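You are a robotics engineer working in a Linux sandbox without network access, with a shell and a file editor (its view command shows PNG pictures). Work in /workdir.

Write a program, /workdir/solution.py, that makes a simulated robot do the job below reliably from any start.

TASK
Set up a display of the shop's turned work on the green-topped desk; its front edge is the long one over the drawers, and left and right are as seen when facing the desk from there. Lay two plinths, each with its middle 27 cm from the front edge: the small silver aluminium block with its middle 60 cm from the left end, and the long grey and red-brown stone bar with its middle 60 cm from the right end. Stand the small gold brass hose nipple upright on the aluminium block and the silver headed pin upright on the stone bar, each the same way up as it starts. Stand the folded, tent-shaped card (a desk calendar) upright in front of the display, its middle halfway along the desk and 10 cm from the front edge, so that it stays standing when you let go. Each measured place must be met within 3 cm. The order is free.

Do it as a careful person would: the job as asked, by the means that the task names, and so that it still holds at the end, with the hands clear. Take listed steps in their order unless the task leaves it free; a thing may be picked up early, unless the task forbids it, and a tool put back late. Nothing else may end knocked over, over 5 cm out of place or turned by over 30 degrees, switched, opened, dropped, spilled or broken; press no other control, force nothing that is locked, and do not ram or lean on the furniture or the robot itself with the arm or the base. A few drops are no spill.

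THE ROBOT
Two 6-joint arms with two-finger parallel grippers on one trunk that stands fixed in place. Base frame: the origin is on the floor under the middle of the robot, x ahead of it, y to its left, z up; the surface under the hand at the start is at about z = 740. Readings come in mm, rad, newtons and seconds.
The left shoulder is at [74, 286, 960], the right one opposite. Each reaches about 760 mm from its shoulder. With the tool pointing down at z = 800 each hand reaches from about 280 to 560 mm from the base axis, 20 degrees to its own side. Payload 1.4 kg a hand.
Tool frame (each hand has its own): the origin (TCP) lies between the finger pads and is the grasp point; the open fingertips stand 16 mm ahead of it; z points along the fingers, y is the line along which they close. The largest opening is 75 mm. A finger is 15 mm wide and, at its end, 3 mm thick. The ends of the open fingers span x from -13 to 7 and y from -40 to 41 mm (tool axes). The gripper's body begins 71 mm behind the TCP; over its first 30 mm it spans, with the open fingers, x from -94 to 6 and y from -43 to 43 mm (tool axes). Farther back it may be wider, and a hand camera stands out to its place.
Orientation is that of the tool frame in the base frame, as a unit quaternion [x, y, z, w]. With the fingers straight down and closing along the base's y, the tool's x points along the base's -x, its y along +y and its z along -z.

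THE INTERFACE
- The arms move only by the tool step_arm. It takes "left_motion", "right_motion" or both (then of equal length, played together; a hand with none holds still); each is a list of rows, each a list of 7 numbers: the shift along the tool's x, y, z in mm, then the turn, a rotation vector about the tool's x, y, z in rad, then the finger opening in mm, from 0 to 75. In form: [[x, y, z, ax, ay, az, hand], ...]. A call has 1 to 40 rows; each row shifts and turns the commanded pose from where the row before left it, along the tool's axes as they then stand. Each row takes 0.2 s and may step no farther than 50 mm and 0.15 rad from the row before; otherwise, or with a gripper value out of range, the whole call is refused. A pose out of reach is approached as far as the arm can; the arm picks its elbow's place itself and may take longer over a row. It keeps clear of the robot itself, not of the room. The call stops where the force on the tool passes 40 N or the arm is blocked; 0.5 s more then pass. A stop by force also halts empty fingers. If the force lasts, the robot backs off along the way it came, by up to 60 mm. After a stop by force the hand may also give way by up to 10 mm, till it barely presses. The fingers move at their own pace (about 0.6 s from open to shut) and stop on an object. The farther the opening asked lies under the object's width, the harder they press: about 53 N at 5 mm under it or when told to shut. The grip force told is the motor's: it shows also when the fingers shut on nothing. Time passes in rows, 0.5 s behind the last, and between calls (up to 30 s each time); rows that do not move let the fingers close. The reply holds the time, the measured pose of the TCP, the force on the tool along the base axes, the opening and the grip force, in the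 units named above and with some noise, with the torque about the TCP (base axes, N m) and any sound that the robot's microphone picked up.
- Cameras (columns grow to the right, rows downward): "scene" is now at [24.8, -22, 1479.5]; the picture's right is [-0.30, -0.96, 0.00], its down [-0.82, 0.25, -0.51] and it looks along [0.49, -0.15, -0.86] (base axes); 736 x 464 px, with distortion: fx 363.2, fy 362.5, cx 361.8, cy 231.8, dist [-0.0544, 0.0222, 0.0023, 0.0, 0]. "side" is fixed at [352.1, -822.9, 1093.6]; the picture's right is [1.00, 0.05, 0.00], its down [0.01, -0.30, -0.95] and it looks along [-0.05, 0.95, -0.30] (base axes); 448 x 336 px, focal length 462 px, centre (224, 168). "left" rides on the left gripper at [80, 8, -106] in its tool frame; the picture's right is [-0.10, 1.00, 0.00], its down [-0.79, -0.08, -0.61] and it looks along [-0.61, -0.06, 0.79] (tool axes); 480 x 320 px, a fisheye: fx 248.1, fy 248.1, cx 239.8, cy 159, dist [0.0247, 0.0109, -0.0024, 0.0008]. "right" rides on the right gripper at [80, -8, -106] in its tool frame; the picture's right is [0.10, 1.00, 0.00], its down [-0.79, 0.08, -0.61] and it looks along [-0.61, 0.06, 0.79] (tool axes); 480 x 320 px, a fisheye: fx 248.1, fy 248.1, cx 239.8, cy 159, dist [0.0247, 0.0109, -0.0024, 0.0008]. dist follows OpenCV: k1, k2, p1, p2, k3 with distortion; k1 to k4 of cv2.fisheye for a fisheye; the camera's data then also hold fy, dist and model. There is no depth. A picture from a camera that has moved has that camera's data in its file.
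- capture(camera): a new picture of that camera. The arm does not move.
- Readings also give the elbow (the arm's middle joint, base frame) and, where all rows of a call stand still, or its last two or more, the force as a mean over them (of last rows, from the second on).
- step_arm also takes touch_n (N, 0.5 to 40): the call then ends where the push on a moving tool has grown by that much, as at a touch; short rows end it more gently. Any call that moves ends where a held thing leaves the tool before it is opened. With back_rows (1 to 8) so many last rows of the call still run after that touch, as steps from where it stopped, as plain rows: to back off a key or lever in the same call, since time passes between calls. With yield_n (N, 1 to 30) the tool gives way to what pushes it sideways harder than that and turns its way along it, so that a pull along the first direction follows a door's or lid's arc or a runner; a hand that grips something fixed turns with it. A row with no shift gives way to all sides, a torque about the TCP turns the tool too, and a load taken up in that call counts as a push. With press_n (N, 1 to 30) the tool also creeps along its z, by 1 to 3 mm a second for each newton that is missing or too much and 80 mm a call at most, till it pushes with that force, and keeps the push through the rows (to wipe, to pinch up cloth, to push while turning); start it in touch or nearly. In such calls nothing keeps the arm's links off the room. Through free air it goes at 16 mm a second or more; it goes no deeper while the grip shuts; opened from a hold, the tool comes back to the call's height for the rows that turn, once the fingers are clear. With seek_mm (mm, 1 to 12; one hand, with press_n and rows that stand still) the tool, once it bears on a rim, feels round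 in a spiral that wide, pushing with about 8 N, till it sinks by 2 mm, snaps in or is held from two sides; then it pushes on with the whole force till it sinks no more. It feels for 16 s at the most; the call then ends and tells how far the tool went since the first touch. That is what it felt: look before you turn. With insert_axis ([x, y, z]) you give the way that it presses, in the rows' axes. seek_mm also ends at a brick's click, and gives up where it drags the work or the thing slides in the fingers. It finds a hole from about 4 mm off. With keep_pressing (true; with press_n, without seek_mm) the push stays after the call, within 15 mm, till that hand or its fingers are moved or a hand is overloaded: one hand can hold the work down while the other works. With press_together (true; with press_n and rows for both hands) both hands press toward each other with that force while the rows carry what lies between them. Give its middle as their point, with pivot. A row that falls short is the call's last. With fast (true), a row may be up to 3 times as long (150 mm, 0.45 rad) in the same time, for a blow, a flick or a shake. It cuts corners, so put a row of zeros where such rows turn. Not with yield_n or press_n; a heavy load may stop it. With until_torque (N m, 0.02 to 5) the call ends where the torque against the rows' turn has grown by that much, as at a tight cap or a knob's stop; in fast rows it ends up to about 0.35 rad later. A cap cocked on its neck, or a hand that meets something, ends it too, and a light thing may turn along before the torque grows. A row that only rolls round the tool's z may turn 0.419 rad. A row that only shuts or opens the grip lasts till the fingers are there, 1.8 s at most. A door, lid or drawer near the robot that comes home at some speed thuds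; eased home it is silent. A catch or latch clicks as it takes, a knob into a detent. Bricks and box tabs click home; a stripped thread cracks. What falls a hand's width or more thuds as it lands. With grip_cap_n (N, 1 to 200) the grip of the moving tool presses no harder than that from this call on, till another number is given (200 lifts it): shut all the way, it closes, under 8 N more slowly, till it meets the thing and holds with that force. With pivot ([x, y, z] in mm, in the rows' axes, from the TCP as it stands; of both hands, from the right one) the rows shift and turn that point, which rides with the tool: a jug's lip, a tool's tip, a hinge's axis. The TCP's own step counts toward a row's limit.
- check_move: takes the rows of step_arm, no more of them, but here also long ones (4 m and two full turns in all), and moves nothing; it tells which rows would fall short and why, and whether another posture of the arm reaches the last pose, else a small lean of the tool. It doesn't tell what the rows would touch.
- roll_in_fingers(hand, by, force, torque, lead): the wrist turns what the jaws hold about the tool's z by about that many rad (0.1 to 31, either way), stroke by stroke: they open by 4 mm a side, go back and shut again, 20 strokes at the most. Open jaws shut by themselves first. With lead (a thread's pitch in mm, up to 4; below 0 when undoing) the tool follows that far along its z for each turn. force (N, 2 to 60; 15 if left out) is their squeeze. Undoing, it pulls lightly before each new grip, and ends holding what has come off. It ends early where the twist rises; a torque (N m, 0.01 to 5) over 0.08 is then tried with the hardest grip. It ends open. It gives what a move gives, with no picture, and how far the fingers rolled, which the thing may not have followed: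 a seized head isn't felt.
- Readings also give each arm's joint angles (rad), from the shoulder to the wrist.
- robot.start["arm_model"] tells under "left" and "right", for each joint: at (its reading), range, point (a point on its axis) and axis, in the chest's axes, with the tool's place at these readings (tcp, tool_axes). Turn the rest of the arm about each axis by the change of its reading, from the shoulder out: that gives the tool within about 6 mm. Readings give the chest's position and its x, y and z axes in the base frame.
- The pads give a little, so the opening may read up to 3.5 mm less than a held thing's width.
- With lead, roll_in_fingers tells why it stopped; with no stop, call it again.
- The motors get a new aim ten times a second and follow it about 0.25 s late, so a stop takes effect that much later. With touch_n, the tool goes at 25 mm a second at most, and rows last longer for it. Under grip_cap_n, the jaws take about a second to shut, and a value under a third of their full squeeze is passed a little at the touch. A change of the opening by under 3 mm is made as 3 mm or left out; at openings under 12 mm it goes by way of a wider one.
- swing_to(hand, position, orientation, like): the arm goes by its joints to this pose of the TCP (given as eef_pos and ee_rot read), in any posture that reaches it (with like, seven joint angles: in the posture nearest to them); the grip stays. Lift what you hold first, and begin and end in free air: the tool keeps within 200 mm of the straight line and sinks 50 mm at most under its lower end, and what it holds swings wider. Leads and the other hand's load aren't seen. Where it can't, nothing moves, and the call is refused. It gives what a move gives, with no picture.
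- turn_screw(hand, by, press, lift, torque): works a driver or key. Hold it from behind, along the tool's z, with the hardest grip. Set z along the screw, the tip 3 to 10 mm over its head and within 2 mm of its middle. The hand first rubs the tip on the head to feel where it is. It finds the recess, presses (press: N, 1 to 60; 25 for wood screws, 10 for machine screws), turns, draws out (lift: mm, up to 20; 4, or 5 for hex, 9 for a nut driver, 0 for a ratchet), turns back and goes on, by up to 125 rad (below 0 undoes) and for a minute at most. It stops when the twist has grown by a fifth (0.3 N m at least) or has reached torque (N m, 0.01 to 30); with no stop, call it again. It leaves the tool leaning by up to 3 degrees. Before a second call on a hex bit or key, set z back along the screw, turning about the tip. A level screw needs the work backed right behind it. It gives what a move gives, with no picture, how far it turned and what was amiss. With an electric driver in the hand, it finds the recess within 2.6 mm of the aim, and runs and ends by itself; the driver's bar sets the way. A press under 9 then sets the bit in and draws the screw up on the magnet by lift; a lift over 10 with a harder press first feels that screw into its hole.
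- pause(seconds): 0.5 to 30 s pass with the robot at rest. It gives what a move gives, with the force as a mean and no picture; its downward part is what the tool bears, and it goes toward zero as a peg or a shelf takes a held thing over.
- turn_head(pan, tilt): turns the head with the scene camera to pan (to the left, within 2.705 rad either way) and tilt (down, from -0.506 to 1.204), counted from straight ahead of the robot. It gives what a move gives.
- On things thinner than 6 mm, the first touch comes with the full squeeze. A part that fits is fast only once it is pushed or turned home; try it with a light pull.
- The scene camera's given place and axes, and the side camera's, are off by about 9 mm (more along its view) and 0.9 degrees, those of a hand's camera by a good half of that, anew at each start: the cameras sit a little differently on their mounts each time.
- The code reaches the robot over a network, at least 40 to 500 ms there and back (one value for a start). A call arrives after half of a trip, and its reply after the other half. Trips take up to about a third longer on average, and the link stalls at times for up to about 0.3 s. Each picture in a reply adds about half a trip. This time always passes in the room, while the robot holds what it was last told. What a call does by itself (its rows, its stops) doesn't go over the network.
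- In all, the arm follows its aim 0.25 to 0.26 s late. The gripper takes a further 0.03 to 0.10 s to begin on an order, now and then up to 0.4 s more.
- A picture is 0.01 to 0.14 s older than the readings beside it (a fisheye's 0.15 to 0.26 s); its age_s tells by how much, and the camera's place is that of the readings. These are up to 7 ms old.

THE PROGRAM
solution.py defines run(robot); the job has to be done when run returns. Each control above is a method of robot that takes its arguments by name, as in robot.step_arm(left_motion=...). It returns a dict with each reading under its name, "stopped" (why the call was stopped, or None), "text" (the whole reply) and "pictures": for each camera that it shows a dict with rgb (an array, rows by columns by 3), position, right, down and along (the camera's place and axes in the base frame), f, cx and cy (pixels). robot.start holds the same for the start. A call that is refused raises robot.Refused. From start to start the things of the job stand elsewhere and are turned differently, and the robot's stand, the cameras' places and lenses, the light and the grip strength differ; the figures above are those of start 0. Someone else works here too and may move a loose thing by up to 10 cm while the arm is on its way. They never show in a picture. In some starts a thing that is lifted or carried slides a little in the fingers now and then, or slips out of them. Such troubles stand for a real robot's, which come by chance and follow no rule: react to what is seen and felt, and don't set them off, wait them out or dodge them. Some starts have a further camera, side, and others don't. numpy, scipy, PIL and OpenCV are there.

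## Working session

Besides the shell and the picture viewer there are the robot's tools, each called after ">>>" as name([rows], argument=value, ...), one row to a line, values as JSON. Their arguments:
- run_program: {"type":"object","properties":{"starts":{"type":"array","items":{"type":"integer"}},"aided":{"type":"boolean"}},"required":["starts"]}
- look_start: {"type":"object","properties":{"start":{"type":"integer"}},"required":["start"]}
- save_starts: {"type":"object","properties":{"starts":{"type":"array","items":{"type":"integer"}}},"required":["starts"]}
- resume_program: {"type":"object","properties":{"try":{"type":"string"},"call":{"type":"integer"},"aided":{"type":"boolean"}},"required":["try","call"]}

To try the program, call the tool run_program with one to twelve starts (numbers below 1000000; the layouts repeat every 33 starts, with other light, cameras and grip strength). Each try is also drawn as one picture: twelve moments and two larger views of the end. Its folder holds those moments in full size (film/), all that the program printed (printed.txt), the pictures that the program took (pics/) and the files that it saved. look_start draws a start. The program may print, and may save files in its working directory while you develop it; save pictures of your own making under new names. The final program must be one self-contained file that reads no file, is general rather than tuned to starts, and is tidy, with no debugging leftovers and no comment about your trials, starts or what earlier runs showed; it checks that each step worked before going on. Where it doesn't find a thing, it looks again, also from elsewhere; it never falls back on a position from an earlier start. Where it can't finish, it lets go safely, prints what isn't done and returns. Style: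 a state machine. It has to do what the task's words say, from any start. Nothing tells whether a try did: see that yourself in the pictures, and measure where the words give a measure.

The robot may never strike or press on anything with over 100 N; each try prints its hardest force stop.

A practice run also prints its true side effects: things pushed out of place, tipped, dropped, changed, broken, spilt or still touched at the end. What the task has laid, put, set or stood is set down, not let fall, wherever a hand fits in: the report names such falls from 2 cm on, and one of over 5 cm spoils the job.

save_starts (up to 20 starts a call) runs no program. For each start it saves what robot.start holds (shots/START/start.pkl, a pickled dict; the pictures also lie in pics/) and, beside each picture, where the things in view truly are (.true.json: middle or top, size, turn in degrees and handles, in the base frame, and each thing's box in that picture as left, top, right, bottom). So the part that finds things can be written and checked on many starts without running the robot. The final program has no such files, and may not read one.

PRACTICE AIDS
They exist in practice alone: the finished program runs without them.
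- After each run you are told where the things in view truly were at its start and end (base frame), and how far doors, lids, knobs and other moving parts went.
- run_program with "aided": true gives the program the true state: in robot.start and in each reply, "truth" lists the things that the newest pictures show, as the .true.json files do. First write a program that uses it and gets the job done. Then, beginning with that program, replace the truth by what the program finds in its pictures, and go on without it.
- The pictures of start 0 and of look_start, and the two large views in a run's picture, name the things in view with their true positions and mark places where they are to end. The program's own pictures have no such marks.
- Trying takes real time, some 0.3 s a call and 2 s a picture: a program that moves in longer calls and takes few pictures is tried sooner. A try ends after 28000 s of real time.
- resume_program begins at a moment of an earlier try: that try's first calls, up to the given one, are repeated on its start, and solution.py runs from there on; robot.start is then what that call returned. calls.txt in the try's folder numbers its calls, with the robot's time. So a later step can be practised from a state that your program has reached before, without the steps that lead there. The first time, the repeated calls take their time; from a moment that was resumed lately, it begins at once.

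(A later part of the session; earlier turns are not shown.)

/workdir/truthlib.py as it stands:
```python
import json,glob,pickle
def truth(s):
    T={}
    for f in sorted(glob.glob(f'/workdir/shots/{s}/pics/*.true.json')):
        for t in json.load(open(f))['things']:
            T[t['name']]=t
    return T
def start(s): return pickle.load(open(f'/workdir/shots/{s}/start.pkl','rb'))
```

View /workdir/tmp/a.png

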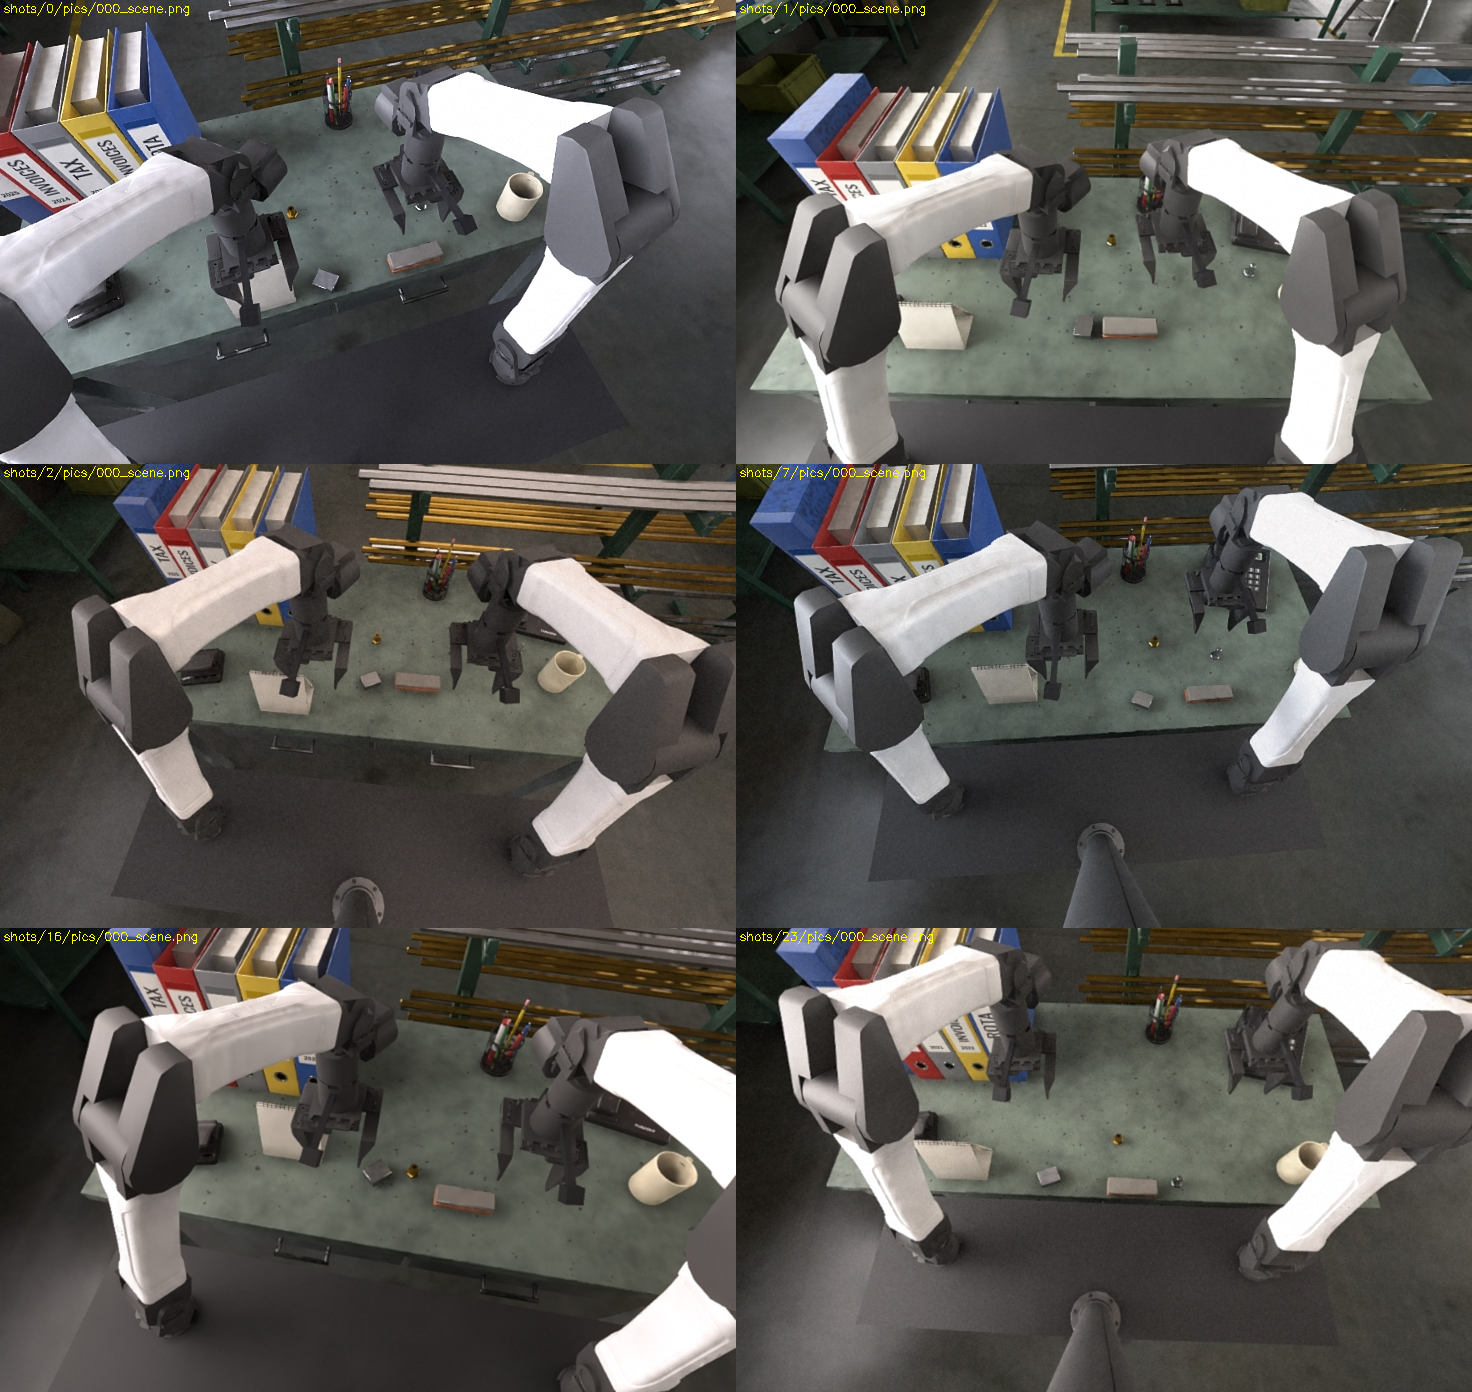

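View /workdir/tmp/b.png

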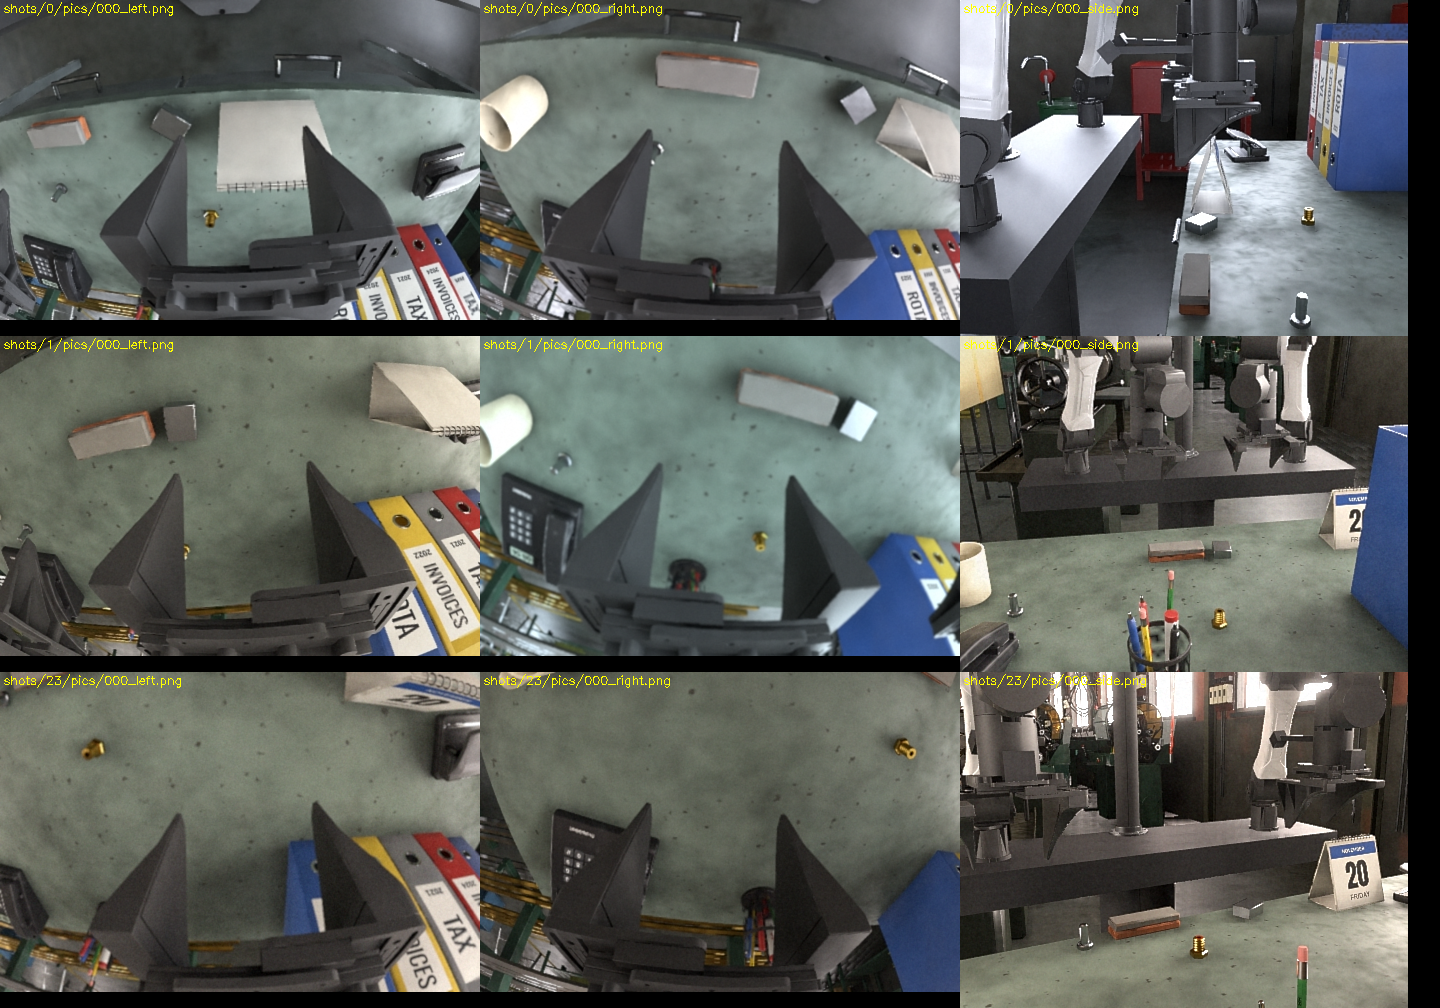

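```bash
cd /workdir; mkdir -p exp; cat > exp/kin.py <<'E'
import math, pickle, time
import numpy as np
from scipy.spatial.transform import Rotation as Rot

def rotv(v): return Rot.from_rotvec(v).as_matrix()
def rz(a): return rotv([0,0,a])
def ry(a): return rotv([0,a,0])
def rx(a): return rotv([a,0,0])
DOWN=np.diag([-1.,1.,-1.])
def tool_rot(yaw,lean): return rz(yaw)@ry(-lean)@DOWN

def fk(model,q,chest=np.array([0,0,960.])):
    R=np.eye(3); t=np.zeros(3); pts=[]; axs=[]
    for a,p,q0,qi in zip(model['axis'],model['point'],model['at'],q):
        a=np.array(a); p=np.array(p)
        pts.append(R@p+t+chest); axs.append(R@a)
        r=rotv(a*(qi-q0))
        t=R@(p-r@p)+t; R=R@r
    return R@np.array(model['tcp'])+t+chest, R@np.array(model['tool_axes']).T, np.array(pts), np.array(axs)
E
cat > exp/e1.py <<'E'
def run(robot):
    import os,sys
    print(os.getcwd(), sys.path)
    def show(tag,r):
        print('---',tag, [k for k in r if k not in ('text',)], list(r.get('pictures',{})))
        print(r['text'])
    r=robot.step_arm(left_motion=[[0,0,-20,0,0,0,75]]*3,right_motion=[[0,0,-20,0,0,0,75]]*3); show('up60',r)
    r=robot.step_arm(left_motion=[[0,0,0,0,0,0,75]]*2); show('still',r)
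    for i in range(3):
        r=robot.step_arm(left_motion=[[0,1,0,0,0,0,75]]); print(r['time'],r['left_eef_pos'],r['right_eef_pos'])
    r=robot.check_move(left_motion=[[-200,0,0,0,0,0,75],[-200,0,0,0,0,0,75]]); show('check',r)
    for side,s in (('left',1),('right',-1)):
        q=Rot.from_matrix(tool_rot(s*1.57,0)).as_quat()
        try:
            r=robot.swing_to(hand=side,position=[60,s*520,980],orientation=list(q)); show('swing',r)
        except robot.Refused as e: print('refused',e)
    for pan,tilt in ((0,1.0),(0.7,0.9),(-0.7,0.9),(1.5,0.7),(-1.5,0.7)):
        r=robot.turn_head(pan=pan,tilt=tilt); print(r['time'],r['head pan, tilt'],list(r['pictures']))
        if 'scene' not in r['pictures']:
            r=robot.capture(camera='scene')
    show('cap',r)
    robot.capture(camera='left');robot.capture(camera='right')
E
cat exp/kin.py exp/e1.py > solution.py
```

```text
(no output)
```

>>> run_program(starts=[0], aided=true)

```text
start 0: the program ran to its end; ended at 22 s after 20 calls; force stops 0; side effects: none; picture: runs/003_start0/film.png
truly, at the start (base frame, mm): aluminium block middle [343.0, -46.0, 750.0], turned 51.0 degrees; order desk top top [630.0, -50.0, 740.0], turned -90.0 degrees; oil stone middle [339.0, -253.0, 754.0], turned 90.0 degrees; hose nipple middle [541.0, -12.0, 755.0], turned 141.0 degrees; headed pin middle [470.0, -321.0, 760.0], turned 93.0 degrees; desk calendar middle [362.0, 91.0, 805.0], turned 90.0 degrees; mug middle [408.0, -550.0, 787.0], turned -50.0 degrees; order desk second drawer middle [481.0, -275.0, 623.0], slid to 0.0 (shut 0.0, open 335.0); order desk first drawer middle [481.0, 175.0, 623.0], slid to 0.0 (shut 0.0, open 335.0)
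truly, at the end (base frame, mm): aluminium block middle [343.0, -46.0, 750.0], turned 51.0 degrees; order desk top top [630.0, -50.0, 740.0], turned -90.0 degrees; oil stone middle [339.0, -253.0, 754.0], turned 90.0 degrees; hose nipple middle [541.0, -12.0, 755.0], turned 141.0 degrees; headed pin middle [470.0, -321.0, 760.0], turned 93.0 degrees; desk calendar middle [362.0, 91.0, 805.0], turned 90.0 degrees; mug middle [408.0, -550.0, 787.0], turned -50.0 degrees; hole punch lever middle [450.0, 448.0, 798.0], turned to -0.0 degrees (shut 0.0, open 16.0)
truly, parts that move: order desk second drawer slides from 0 (shut) to 335 (open) mm: 0 at the start, 0 to 0 on the way, 0 at the end; order desk first drawer slides from 0 (shut) to 335 (open) mm: 0 at the start, 0 to 0 on the way, 0 at the end; hole punch lever turns from 0 (shut) to 16 (open) degrees: -0 at the start, -0 to -0 on the way, -0 at the end
 rad; no clear posture reaches the last pose from here)
--- swing ['stopped', 'time', 'left_eef_pos', 'left_ee_rot', 'left_contact_force', 'left_moment', 'left_opening', 'left_finger_force', 'left_joint angles', 'left_elbow', 'right_eef_pos', 'right_ee_rot', 'right_contact_force', 'right_moment', 'right_opening', 'right_finger_force', 'right_joint angles', 'right_elbow', 'chest position', 'chest axes', 'head pan, tilt', 'truth', 'pictures'] []
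time: 7.3
left_eef_pos: [59.9, 521.3, 979.6]
left_ee_rot: [-0.707, 0.708, 0.0, -0.003]
left_contact_force: [0.1, 0.7, 0.1]
left_moment: [-0.02, 0.04, 0.0]
left_opening: 75.0
left_finger_force: 0.1
left_joint angles: [-1.569, -0.023, 0.0, 1.85, 1.318, 1.574, 0.0]
left_elbow: [60.0, 313.9, 1223.9]
right_eef_pos: [316.6, -234.6, 997.0]
right_ee_rot: [0.002, 1.0, 0.002, -0.004]
right_contact_force: [0.1, -0.5, -2.4]
right_moment: [-0.02, -0.04, -0.02]
right_opening: 75.0
right_finger_force: 0.0
right_joint angles: [0.211, 0.143, 0.0, 1.604, 1.401, 1.566, 0.215]
right_elbow: [117.1, -288.1, 1221.0]
chest position: [-0.1, -0.1, 960.1]
chest axes: [[1.0, 0.0001, 0.0], [-0.0001, 1.0, 0.0], [0.0, 0.0, 1.0]]
head pan, tilt: [-0.3, 1.033]
--- swing ['stopped', 'time', 'left_eef_pos', 'left_ee_rot', 'left_contact_force', 'left_moment', 'left_opening', 'left_finger_force', 'left_joint angles', 'left_elbow', 'right_eef_pos', 'right_ee_rot', 'right_contact_force', 'right_moment', 'right_opening', 'right_finger_force', 'right_joint angles', 'right_elbow', 'chest position', 'chest axes', 'head pan, tilt', 'truth', 'pictures'] []
time: 9.3
left_eef_pos: [60.0, 521.4, 979.6]
left_ee_rot: [-0.707, 0.708, 0.0, -0.003]
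left_contact_force: [0.0, 3.8, 1.0]
left_moment: [0.02, 0.01, -0.01]
left_opening: 75.0
left_finger_force: 0.1
left_joint angles: [-1.569, -0.023, 0.0, 1.85, 1.318, 1.574, 0.0]
left_elbow: [60.0, 313.9, 1223.9]
right_eef_pos: [60.0, -522.8, 980.2]
right_ee_rot: [0.706, 0.708, -0.002, -0.001]
right_contact_force: [2.4, -3.2, 1.4]
right_moment: [-0.04, 0.04, -0.01]
right_opening: 75.0
right_finger_force: 0.0
right_joint angles: [-1.569, -0.023, 0.0, 1.847, 1.314, 1.574, 0.002]
right_elbow: [60.0, -313.8, 1224.1]
chest position: [-0.1, -0.1, 960.1]
chest axes: [[1.0, -0.0001, 0.0], [0.0001, 1.0, 0.0], [0.0, 0.0, 1.0]]
head pan, tilt: [-0.3, 1.033]
10.6 [-0.002, 0.998] []
12.4 [0.7, 0.901] []
14.7 [-0.698, 0.901] []
17.5 [1.499, 0.702] []
20.8 [-1.497, 0.702] []
--- cap ['stopped', 'taken', 'truth', 'pictures'] ['scene']
taken
```

```bash
cd /workdir; ls -R runs/003_start0 | head -70 | tr '\n' ' '; grep -v -E "^(chest|head|right_|left_(mom|elb|fin|open))" runs/003_start0/printed.txt | cut -c1-700 | head -30; cat runs/003_start0/calls.txt | cut -c1-200
```

```text
--- up60 ['stopped', 'time', 'left_eef_pos', 'left_ee_rot', 'left_contact_force', 'left_moment', 'left_opening', 'left_finger_force', 'left_joint angles', 'left_elbow', 'right_eef_pos', 'right_ee_rot', 'right_contact_force', 'right_moment', 'right_opening', 'right_finger_force', 'right_joint angles', 'right_elbow', "left joints allow a turn about the tool's z of", "right joints allow a turn about the tool's z of", 'chest position', 'chest axes', 'head pan, tilt', 'truth', 'pictures'] []
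time: 1.2
left_eef_pos: [269.2, 45.0, 999.0]
left_ee_rot: [0.003, 1.0, 0.001, 0.002]
left_contact_force: [-1.2, 2.4, -1.7]
left_joint angles: [0.791, 0.344, 0.0, 1.344, 1.452, 1.574, 0.785]
left joints allow a turn about the tool's z of: [2.967, -1.222]
right joints allow a turn about the tool's z of: [1.92, -2.443]
--- still ['stopped', 'time', 'left_eef_pos', 'left_ee_rot', 'left_contact_force', 'left_mean force', 'left_moment', 'left_opening', 'left_finger_force', 'left_joint angles', 'left_elbow', 'right_eef_pos', 'right_ee_rot', 'right_contact_force', 'right_mean force', 'right_moment', 'right_opening', 'right_finger_force', 'right_joint angles', 'right_elbow', "left joints allow a turn about the tool's z of", 'chest position', 'chest axes', 'head pan, tilt', 'truth', 'pictures'] []
time: 2.2
left_eef_pos: [269.3, 44.9, 999.0]
left_ee_rot: [0.003, 1.0, 0.0, 0.002]
left_contact_force: [-0.8, 0.6, -1.6]
left_mean force: [-0.57, 0.99, -1.68]
left_joint angles: [0.791, 0.344, 0.0, 1.344, 1.452, 1.574, 0.785]
left joints allow a turn about the tool's z of: [2.967, -1.222]
3.1 [269.4, 45.0, 999.1] [316.6, -234.6, 997.0]
3.9 [270.1, 45.3, 999.1] [316.6, -234.6, 997.0]
4.8 [270.1, 45.4, 999.1] [316.6, -234.6, 997.0]
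--- check ['stopped', 'left hand would fall short', 'truth', 'pictures'] []
left hand would fall short: row 1, 2 (row 1: joint 4 at its end (1 is at the shoulder); short by 141.0 mm and 0.0 rad; no clear posture reaches the last pose from here)
--- swing ['stopped', 'time', 'left_eef_pos', 'left_ee_rot', 'left_contact_force', 'left_moment', 'left_opening', 'left_finger_force', 'left_joint angles', 'left_elbow', 'right_eef_pos', 'right_ee_rot', 'right_contact_force', 'right_moment', 'right_opening', 'right_finger_force', 'right_joint angles', 'right_elbow', 'chest position', 'chest axes', 'head pan, tilt', 'truth', 'pictures'] []
time: 7.3
left_eef_pos: [59.9, 521.3, 979.6]
left_ee_rot: [-0.707, 0.708, 0.0, -0.003]
left_contact_force: [0.1, 0.7, 0.1]
left_joint angles: [-1.569, -0.023, 0.0, 1.85, 1.318, 1.574, 0.0]
--- swing ['stopped', 'time', 'left_eef_pos', 'left_ee_rot', 'left_contact_force', 'left_moment', 'left_opening', 'left_finger_force', 'left_joint angles', 'left_elbow', 'right_eef_pos', 'right_ee_rot', 'right_contact_force', 'right_moment', 'right_opening', 'right_finger_force', 'right_joint angles', 'right_elbow', 'chest position', 'chest axes', 'head pan, tilt', 'truth', 'pictures'] []
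time: 9.3
1 1.2 s step_arm
2 2.2 s step_arm
3 3.1 s step_arm
4 3.9 s step_arm
5 4.8 s step_arm
6 4.9 s check_move
7 7.3 s swing_to
8 9.3 s swing_to
9 10.6 s turn_head
10 10.8 s capture
11 12.4 s turn_head
12 12.6 s capture
13 14.7 s turn_head
14 14.8 s capture
15 17.5 s turn_head
16 17.6 s capture
17 20.8 s turn_head
18 21.0 s capture
19 21.2 s capture
20 21.4 s capture
```

View /workdir/runs/003_start0/film.png

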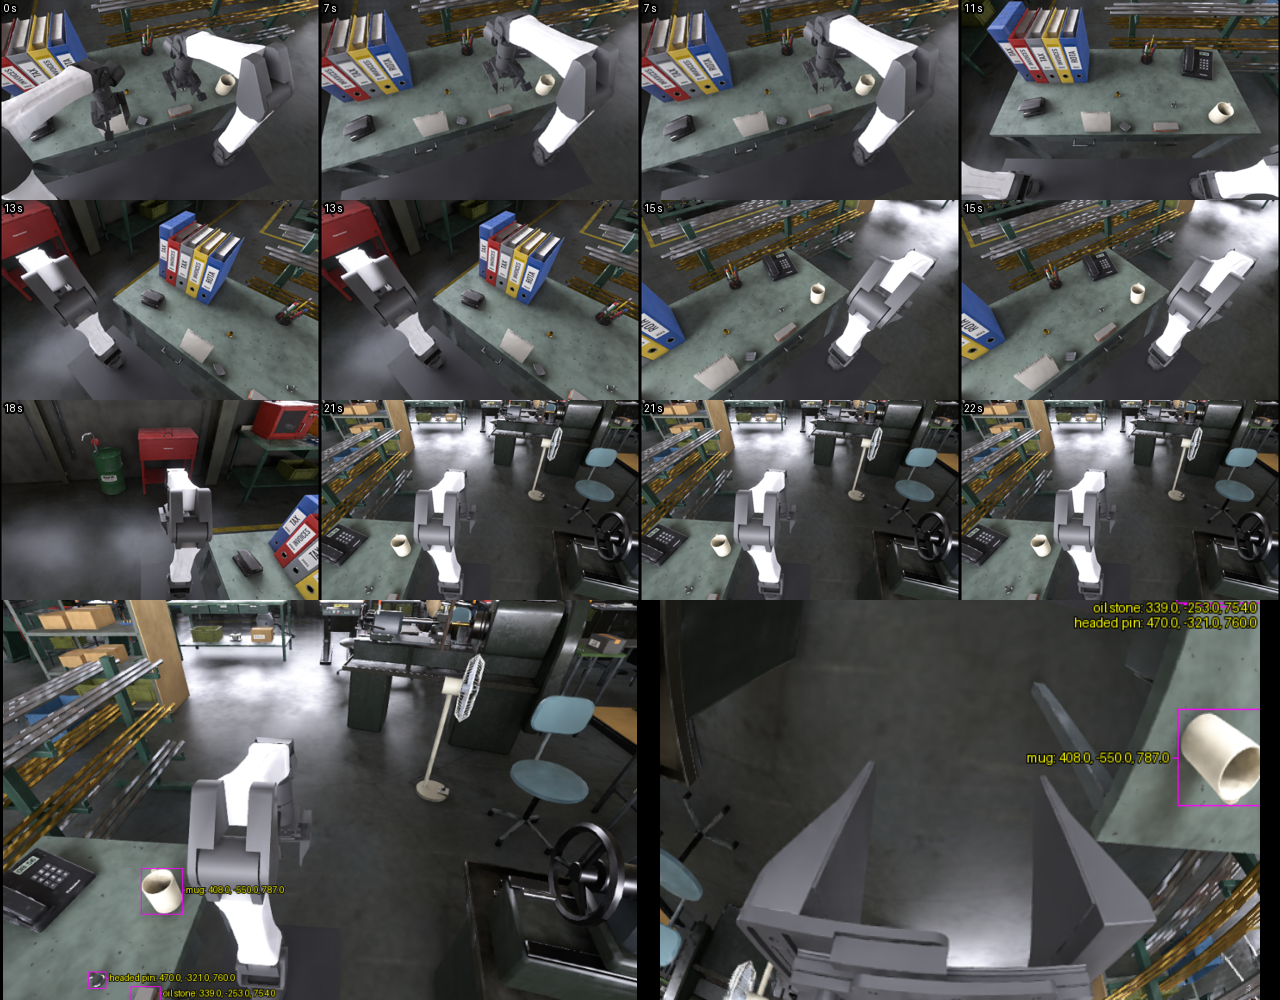

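```bash
cd /workdir; cat > tmp/t.py <<'E'
import sys; sys.path[:0]=['/workdir','/workdir/exp']
from kin import *
from truthlib import *
np.set_printoptions(precision=2,suppress=True,linewidth=150)
for s in (0,5):
  d=start(s)
  for side in ('left','right'):
    m=d['arm_model'][side]
    p,R,pts,ax=fk(m,[0,0,0,np.pi/2,0,np.pi/2,0])
    print(side,p,R.ravel()); print(np.c_[pts,ax])
import json
for f in ('011','013','015','017','019'): print(open(f'runs/003_start0/pics/{f}_scene.json').read())
for s in range(0,33,3):
    d=start(s)['pictures']
    print(s,[ (d[c]['f'],d[c].get('fy'),d[c]['cx'],d[c]['cy'],d[c].get('dist'),d[c]['rgb'].shape) for c in ('scene','left')])
E
python3 tmp/t.py
```

```text
left [ 565.21  299.99 1240.13] [ 0.  0.  1. -0.  1. -0. -1.  0.  0.]
[[  60.    300.    919.1     0.      0.     -1.  ]
 [  79.94  299.97  960.      0.      1.      0.  ]
 [  79.94  299.97  960.      0.      0.      0.  ]
 [  79.95  299.99 1224.06    0.      1.      0.  ]
 [ 324.93  299.95 1284.01    0.      1.      0.  ]
 [ 398.93  299.97 1323.54   -0.     -0.      1.  ]
 [ 434.23  299.93 1284.09   -1.      0.     -0.  ]]
right [ 565.32 -300.07 1240.02] [-0.  0.  1. -0.  1. -0. -1. -0. -0.]
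[[  60.   -300.    919.1     0.      0.      1.  ]
 [  79.95 -299.99  960.      0.      1.      0.  ]
 [  79.95 -299.99  960.      0.      0.      0.  ]
 [  80.03 -300.   1224.03    0.      1.      0.  ]
 [ 324.96 -299.98 1284.02    0.      1.      0.  ]
 [ 399.04 -300.07 1323.56    0.     -0.     -1.  ]
 [ 434.26 -300.07 1284.06    1.     -0.     -0.  ]]
left [ 565.33  299.93 1239.95] [-0.  0.  1. -0.  1. -0. -1.  0. -0.]
[[  60.    300.    919.1     0.      0.     -1.  ]
 [  79.95  299.98  960.      0.      1.      0.  ]
 [  79.95  299.98  960.      0.      0.      0.  ]
 [  80.02  299.93 1224.02    0.      1.     -0.  ]
 [ 325.03  299.98 1284.01    0.      1.     -0.  ]
 [ 399.06  300.02 1323.5     0.     -0.      1.  ]
 [ 434.33  299.93 1283.96   -1.      0.      0.  ]]
right [ 565.32 -299.97 1239.97] [ 0. -0.  1.  0.  1.  0. -1.  0.  0.]
[[  60.   -300.    919.1     0.      0.      1.  ]
 [  80.03 -299.96  960.     -0.      1.      0.  ]
 [  80.03 -299.96  960.      0.      0.      0.  ]
 [  80.01 -299.94 1223.99   -0.      1.      0.  ]
 [ 324.99 -299.91 1283.99   -0.      1.      0.  ]
 [ 399.   -300.   1323.55    0.      0.     -1.  ]
 [ 434.3  -300.01 1284.03    1.      0.      0.  ]]
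{"position": [30.7, -0.2, 1482.1], "right": [-0.0021, -1.0, 0.0], "down": [-0.8408, 0.0017, -0.5414], "along": [0.5414, -0.0011, -0.8408], "f": 363.2, "cx": 361.8, "cy": 231.8, "fy": 362.5, "dist": [-0.0544, 0.0222, 0.0023, 0.0, 0], "model": "radial", "age_s": 0.028}
{"position": [17.8, 53.7, 1490.0], "right": [0.6445, -0.7646, 0.0], "down": [-0.5995, -0.5053, -0.6206], "along": [0.4745, 0.4, -0.7841], "f": 363.2, "cx": 361.8, "cy": 231.8, "fy": 362.5, "dist": [-0.0544, 0.0222, 0.0023, 0.0, 0], "model": "radial", "age_s": 0.043}
{"position": [17.9, -53.7, 1490.0], "right": [-0.6432, -0.7657, 0.0], "down": [-0.6004, 0.5043, -0.6207], "along": [0.4753, -0.3992, -0.7841], "f": 363.2, "cx": 361.8, "cy": 231.8, "fy": 362.5, "dist": [-0.0544, 0.0222, 0.0023, 0.0, 0], "model": "radial", "age_s": 0.019}
{"position": [-39.1, 94.4, 1507.8], "right": [0.9974, -0.0721, 0.0], "down": [-0.0465, -0.6434, -0.7641], "along": [0.0551, 0.7621, -0.6451], "f": 363.2, "cx": 361.8, "cy": 231.8, "fy": 362.5, "dist": [-0.0544, 0.0222, 0.0023, 0.0, 0], "model": "radial", "age_s": 0.027}
{"position": [-39.0, -94.5, 1507.8], "right": [-0.9973, -0.0737, 0.0], "down": [-0.0475, 0.6433, -0.7642], "along": [0.0563, -0.7621, -0.645], "f": 363.2, "cx": 361.8, "cy": 231.8, "fy": 362.5, "dist": [-0.0544, 0.0222, 0.0023, 0.0, 0], "model": "radial", "age_s": 0.044}
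0 [(363.2, 362.5, 361.8, 231.8, array([-0.05,  0.02,  0.  ,  0.  ,  0.  ]), (464, 736, 3)), (248.1, 248.1, 239.8, 159.0, array([ 0.02,  0.01, -0.  ,  0.  ]), (320, 480, 3))]
3 [(380.3, 379.6, 361.8, 231.8, array([-0.05,  0.02,  0.  ,  0.  ,  0.  ]), (464, 736, 3)), (248.1, 248.1, 239.8, 159.0, array([ 0.02,  0.01, -0.  ,  0.  ]), (320, 480, 3))]
6 [(294.9, 294.4, 361.8, 231.8, array([-0.05,  0.02,  0.  ,  0.  ,  0.  ]), (464, 736, 3)), (248.1, 248.1, 239.8, 159.0, array([ 0.02,  0.01, -0.  ,  0.  ]), (320, 480, 3))]
9 [(322.3, 321.7, 361.8, 231.8, array([-0.05,  0.02,  0.  ,  0.  ,  0.  ]), (464, 736, 3)), (248.1, 248.1, 239.8, 159.0, array([ 0.02,  0.01, -0.  ,  0.  ]), (320, 480, 3))]
12 [(372.8, 372.1, 361.8, 231.8, array([-0.05,  0.02,  0.  ,  0.  ,  0.  ]), (464, 736, 3)), (248.1, 248.1, 239.8, 159.0, array([ 0.02,  0.01, -0.  ,  0.  ]), (320, 480, 3))]
15 [(327.0, 326.4, 361.8, 231.8, array([-0.05,  0.02,  0.  ,  0.  ,  0.  ]), (464, 736, 3)), (248.1, 248.1, 239.8, 159.0, array([ 0.02,  0.01, -0.  ,  0.  ]), (320, 480, 3))]
18 [(296.5, 296.0, 361.8, 231.8, array([-0.05,  0.02,  0.  ,  0.  ,  0.  ]), (464, 736, 3)), (248.1, 248.1, 239.8, 159.0, array([ 0.02,  0.01, -0.  ,  0.  ]), (320, 480, 3))]
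21 [(291.9, 291.4, 361.8, 231.8, array([-0.05,  0.02,  0.  ,  0.  ,  0.  ]), (464, 736, 3)), (248.1, 248.1, 239.8, 159.0, array([ 0.02,  0.01, -0.  ,  0.  ]), (320, 480, 3))]
24 [(300.7, 300.2, 361.8, 231.8, array([-0.05,  0.02,  0.  ,  0.  ,  0.  ]), (464, 736, 3)), (248.1, 248.1, 239.8, 159.0, array([ 0.02,  0.01, -0.  ,  0.  ]), (320, 480, 3))]
27 [(289.4, 288.9, 361.8, 231.8, array([-0.05,  0.02,  0.  ,  0.  ,  0.  ]), (464, 736, 3)), (248.1, 248.1, 239.8, 159.0, array([ 0.02,  0.01, -0.  ,  0.  ]), (320, 480, 3))]
30 [(404.3, 403.5, 361.8, 231.8, array([-0.05,  0.02,  0.  ,  0.  ,  0.  ]), (464, 736, 3)), (248.1, 248.1, 239.8, 159.0, array([ 0.02,  0.01, -0.  ,  0.  ]), (320, 480, 3))]
```

```bash
cd /workdir; cat >> exp/kin.py <<'E'

SIGN={'left':1,'right':-1}
LO=np.array([-2.58309,-1.53589,0.03491,-1.53589,0.03491,-2.05949]); HI=np.array([3.01942,2.05949,3.05433,1.53589,3.10669,2.05949])
def ik(side,p,R):
    s=SIGN[side]
    w=np.asarray(p)-R@np.array([44.,0,166.3])-np.array([60,300*s,960.])
    a=math.atan2(w[1],w[0])
    M=rz(-a)@R@ry(-np.pi/2)
    pitch=math.atan2(-M[2,0],M[0,0]); yaw=math.asin(M[1,0]); roll=math.atan2(-M[1,2],M[1,1])
    r=math.hypot(w[0],w[1])-20-74*math.cos(pitch); h=w[2]+74*math.sin(pitch)
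    d=math.hypot(r,h); L1=264; L2=math.hypot(245,60)
    if d>L1+L2: return None,L1+L2-d
    q2=math.atan2(r,h)-math.acos((L1*L1+d*d-L2*L2)/(2*L1*d))
    bend=math.pi-math.acos((L1*L1+L2*L2-d*d)/(2*L1*L2))
    q3=bend+math.atan2(60,245)
    q=np.array([-s*a,q2,q3,pitch-q2-(q3-np.pi/2),np.pi/2+s*yaw,-s*roll])
    return q,L1+L2-d
def ok(side,p,R,m=6):
    q,sl=ik(side,p,R)
    return q is not None and sl>m and (q>LO+0.03).all() and (q<HI-0.03).all()

class Rig:
    def __init__(s,robot):
        s.robot=robot; s.r=robot.start; s.log=[]; s.open={'left':75,'right':75}; s.T={}; s.upd(robot.start)
    def upd(s,r):
        for t in r.get('truth') or []: s.T[t['name']]=t
        if 'time' in r: s.r=r
        return r
    def pose(s,side): return np.array(s.r[side+'_eef_pos']),Rot.from_quat(s.r[side+'_ee_rot']).as_matrix()
    def move(s,side,p,R,op=None,step=25,frm=None,**kw):
        p0,R0=frm or s.pose(side); p=np.array(p,float)
        if op is not None: s.open[side]=op
        rv=Rot.from_matrix(R0.T@R).as_rotvec()
        n=min(40,int(max(np.linalg.norm(p-p0)/step,np.linalg.norm(rv)/0.1))+1)
        rows=[list((R0@rotv(rv*i/n)).T@(p-p0)/n)+list(rv/n)+[s.open[side]] for i in range(n)]
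        r=s.upd(s.robot.step_arm(**{side+'_motion':[[float(x) for x in w] for w in rows]},**kw))
        p1,R1=s.pose(side)
        print('move',side,p.round(0),'err',(p1-p).round(1),np.degrees(Rot.from_matrix(R1@R.T).as_rotvec()).round(1),'F',r[side+'_contact_force'],'op',r[side+'_opening'],r[side+'_finger_force'],r['stopped'],[l for l in r['text'].split('\n') if 'sound' in l or 'hear' in l])
        return r
    def swing(s,side,p,R):
        r=s.upd(s.robot.swing_to(hand=side,position=[float(x) for x in p],orientation=[float(x) for x in Rot.from_matrix(R).as_quat()]))
        p1,R1=s.pose(side)
        print('swing',side,np.round(p),'err',(p1-p).round(1),np.degrees(Rot.from_matrix(R1@R.T).as_rotvec()).round(1),'F',r[side+'_contact_force'],r['stopped'])
    def park(s,side): s.swing(side,[60,SIGN[side]*520,980],tool_rot(SIGN[side]*1.57,0))
    def shot(s,cam,tag=''):
        r=s.upd(s.robot.capture(camera=cam))
        s.log.append(dict(cam=cam,tag=tag,pic=r['pictures'][cam],r={k:v for k,v in s.r.items() if k not in('pictures','truth','text')},T=dict(s.T)))
        return r['pictures'][cam]
    def head(s,pan,tilt): s.upd(s.robot.turn_head(pan=pan,tilt=tilt))
    def save(s): pickle.dump(s.log,open('log.pkl','wb'))
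E
cat > exp/e2.py <<'E'
def run(robot):
    g=Rig(robot)
    try: go(g)
    finally: g.save()
def go(g):
    for side in SIGN: g.park(side)
    for pan,tilt in ((0.6,0.9),(0,0.7),(-0.6,0.9),(0,1.0)):
        g.head(pan,tilt); g.shot('scene','survey')
    rng=np.random.default_rng(1)
    for side,s in SIGN.items():
        g.swing(side,[330,s*200,970],tool_rot(-s*0.3,0.2))
        g.shot(side,'cal')
        if side=='right':
            for i in range(8):
                r=g.upd(g.robot.step_arm(right_motion=[[0,1,0,0,0,0,75]])); print(r['right_eef_pos'])
        poses=[(400,100,940,-0.5,0.3),(480,60,930,-0.5,0.5),(500,60,930,0,0.4),(300,100,930,-0.6,0),(380,20,930,-1.5,0),(400,200,930,0,0),(400,200,930,1.0,0),(280,280,930,0,0.5)]
        for x,y,z,yaw,lean in poses:
            p=np.array([x,s*y,z]); R=tool_rot(s*yaw,lean)
            if side=='left' and y>150: p[0]=min(p[0],g.T['order desk top']['top'][0]-170)
            if not ok(side,p,R): print('skip',p); continue
            g.move(side,p,R); g.upd(g.robot.pause(seconds=0.5)); print((g.pose(side)[0]-p).round(1))
            q,_=ik(side,*g.pose(side)); print('   q',q.round(3),g.r[side+'_joint angles'])
            g.shot(side,'cal'); g.shot('scene','cal')
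        g.move(side,[330,s*200,970],tool_rot(-s*0.3,0.2))
        for op in (50,25,0):
            g.move(side,*g.pose(side),op=op);g.upd(g.robot.pause(seconds=0.5)); g.shot(side,'op')
        g.park(side)
E
cat exp/kin.py exp/e2.py > solution.py
```

```text
(no output)
```

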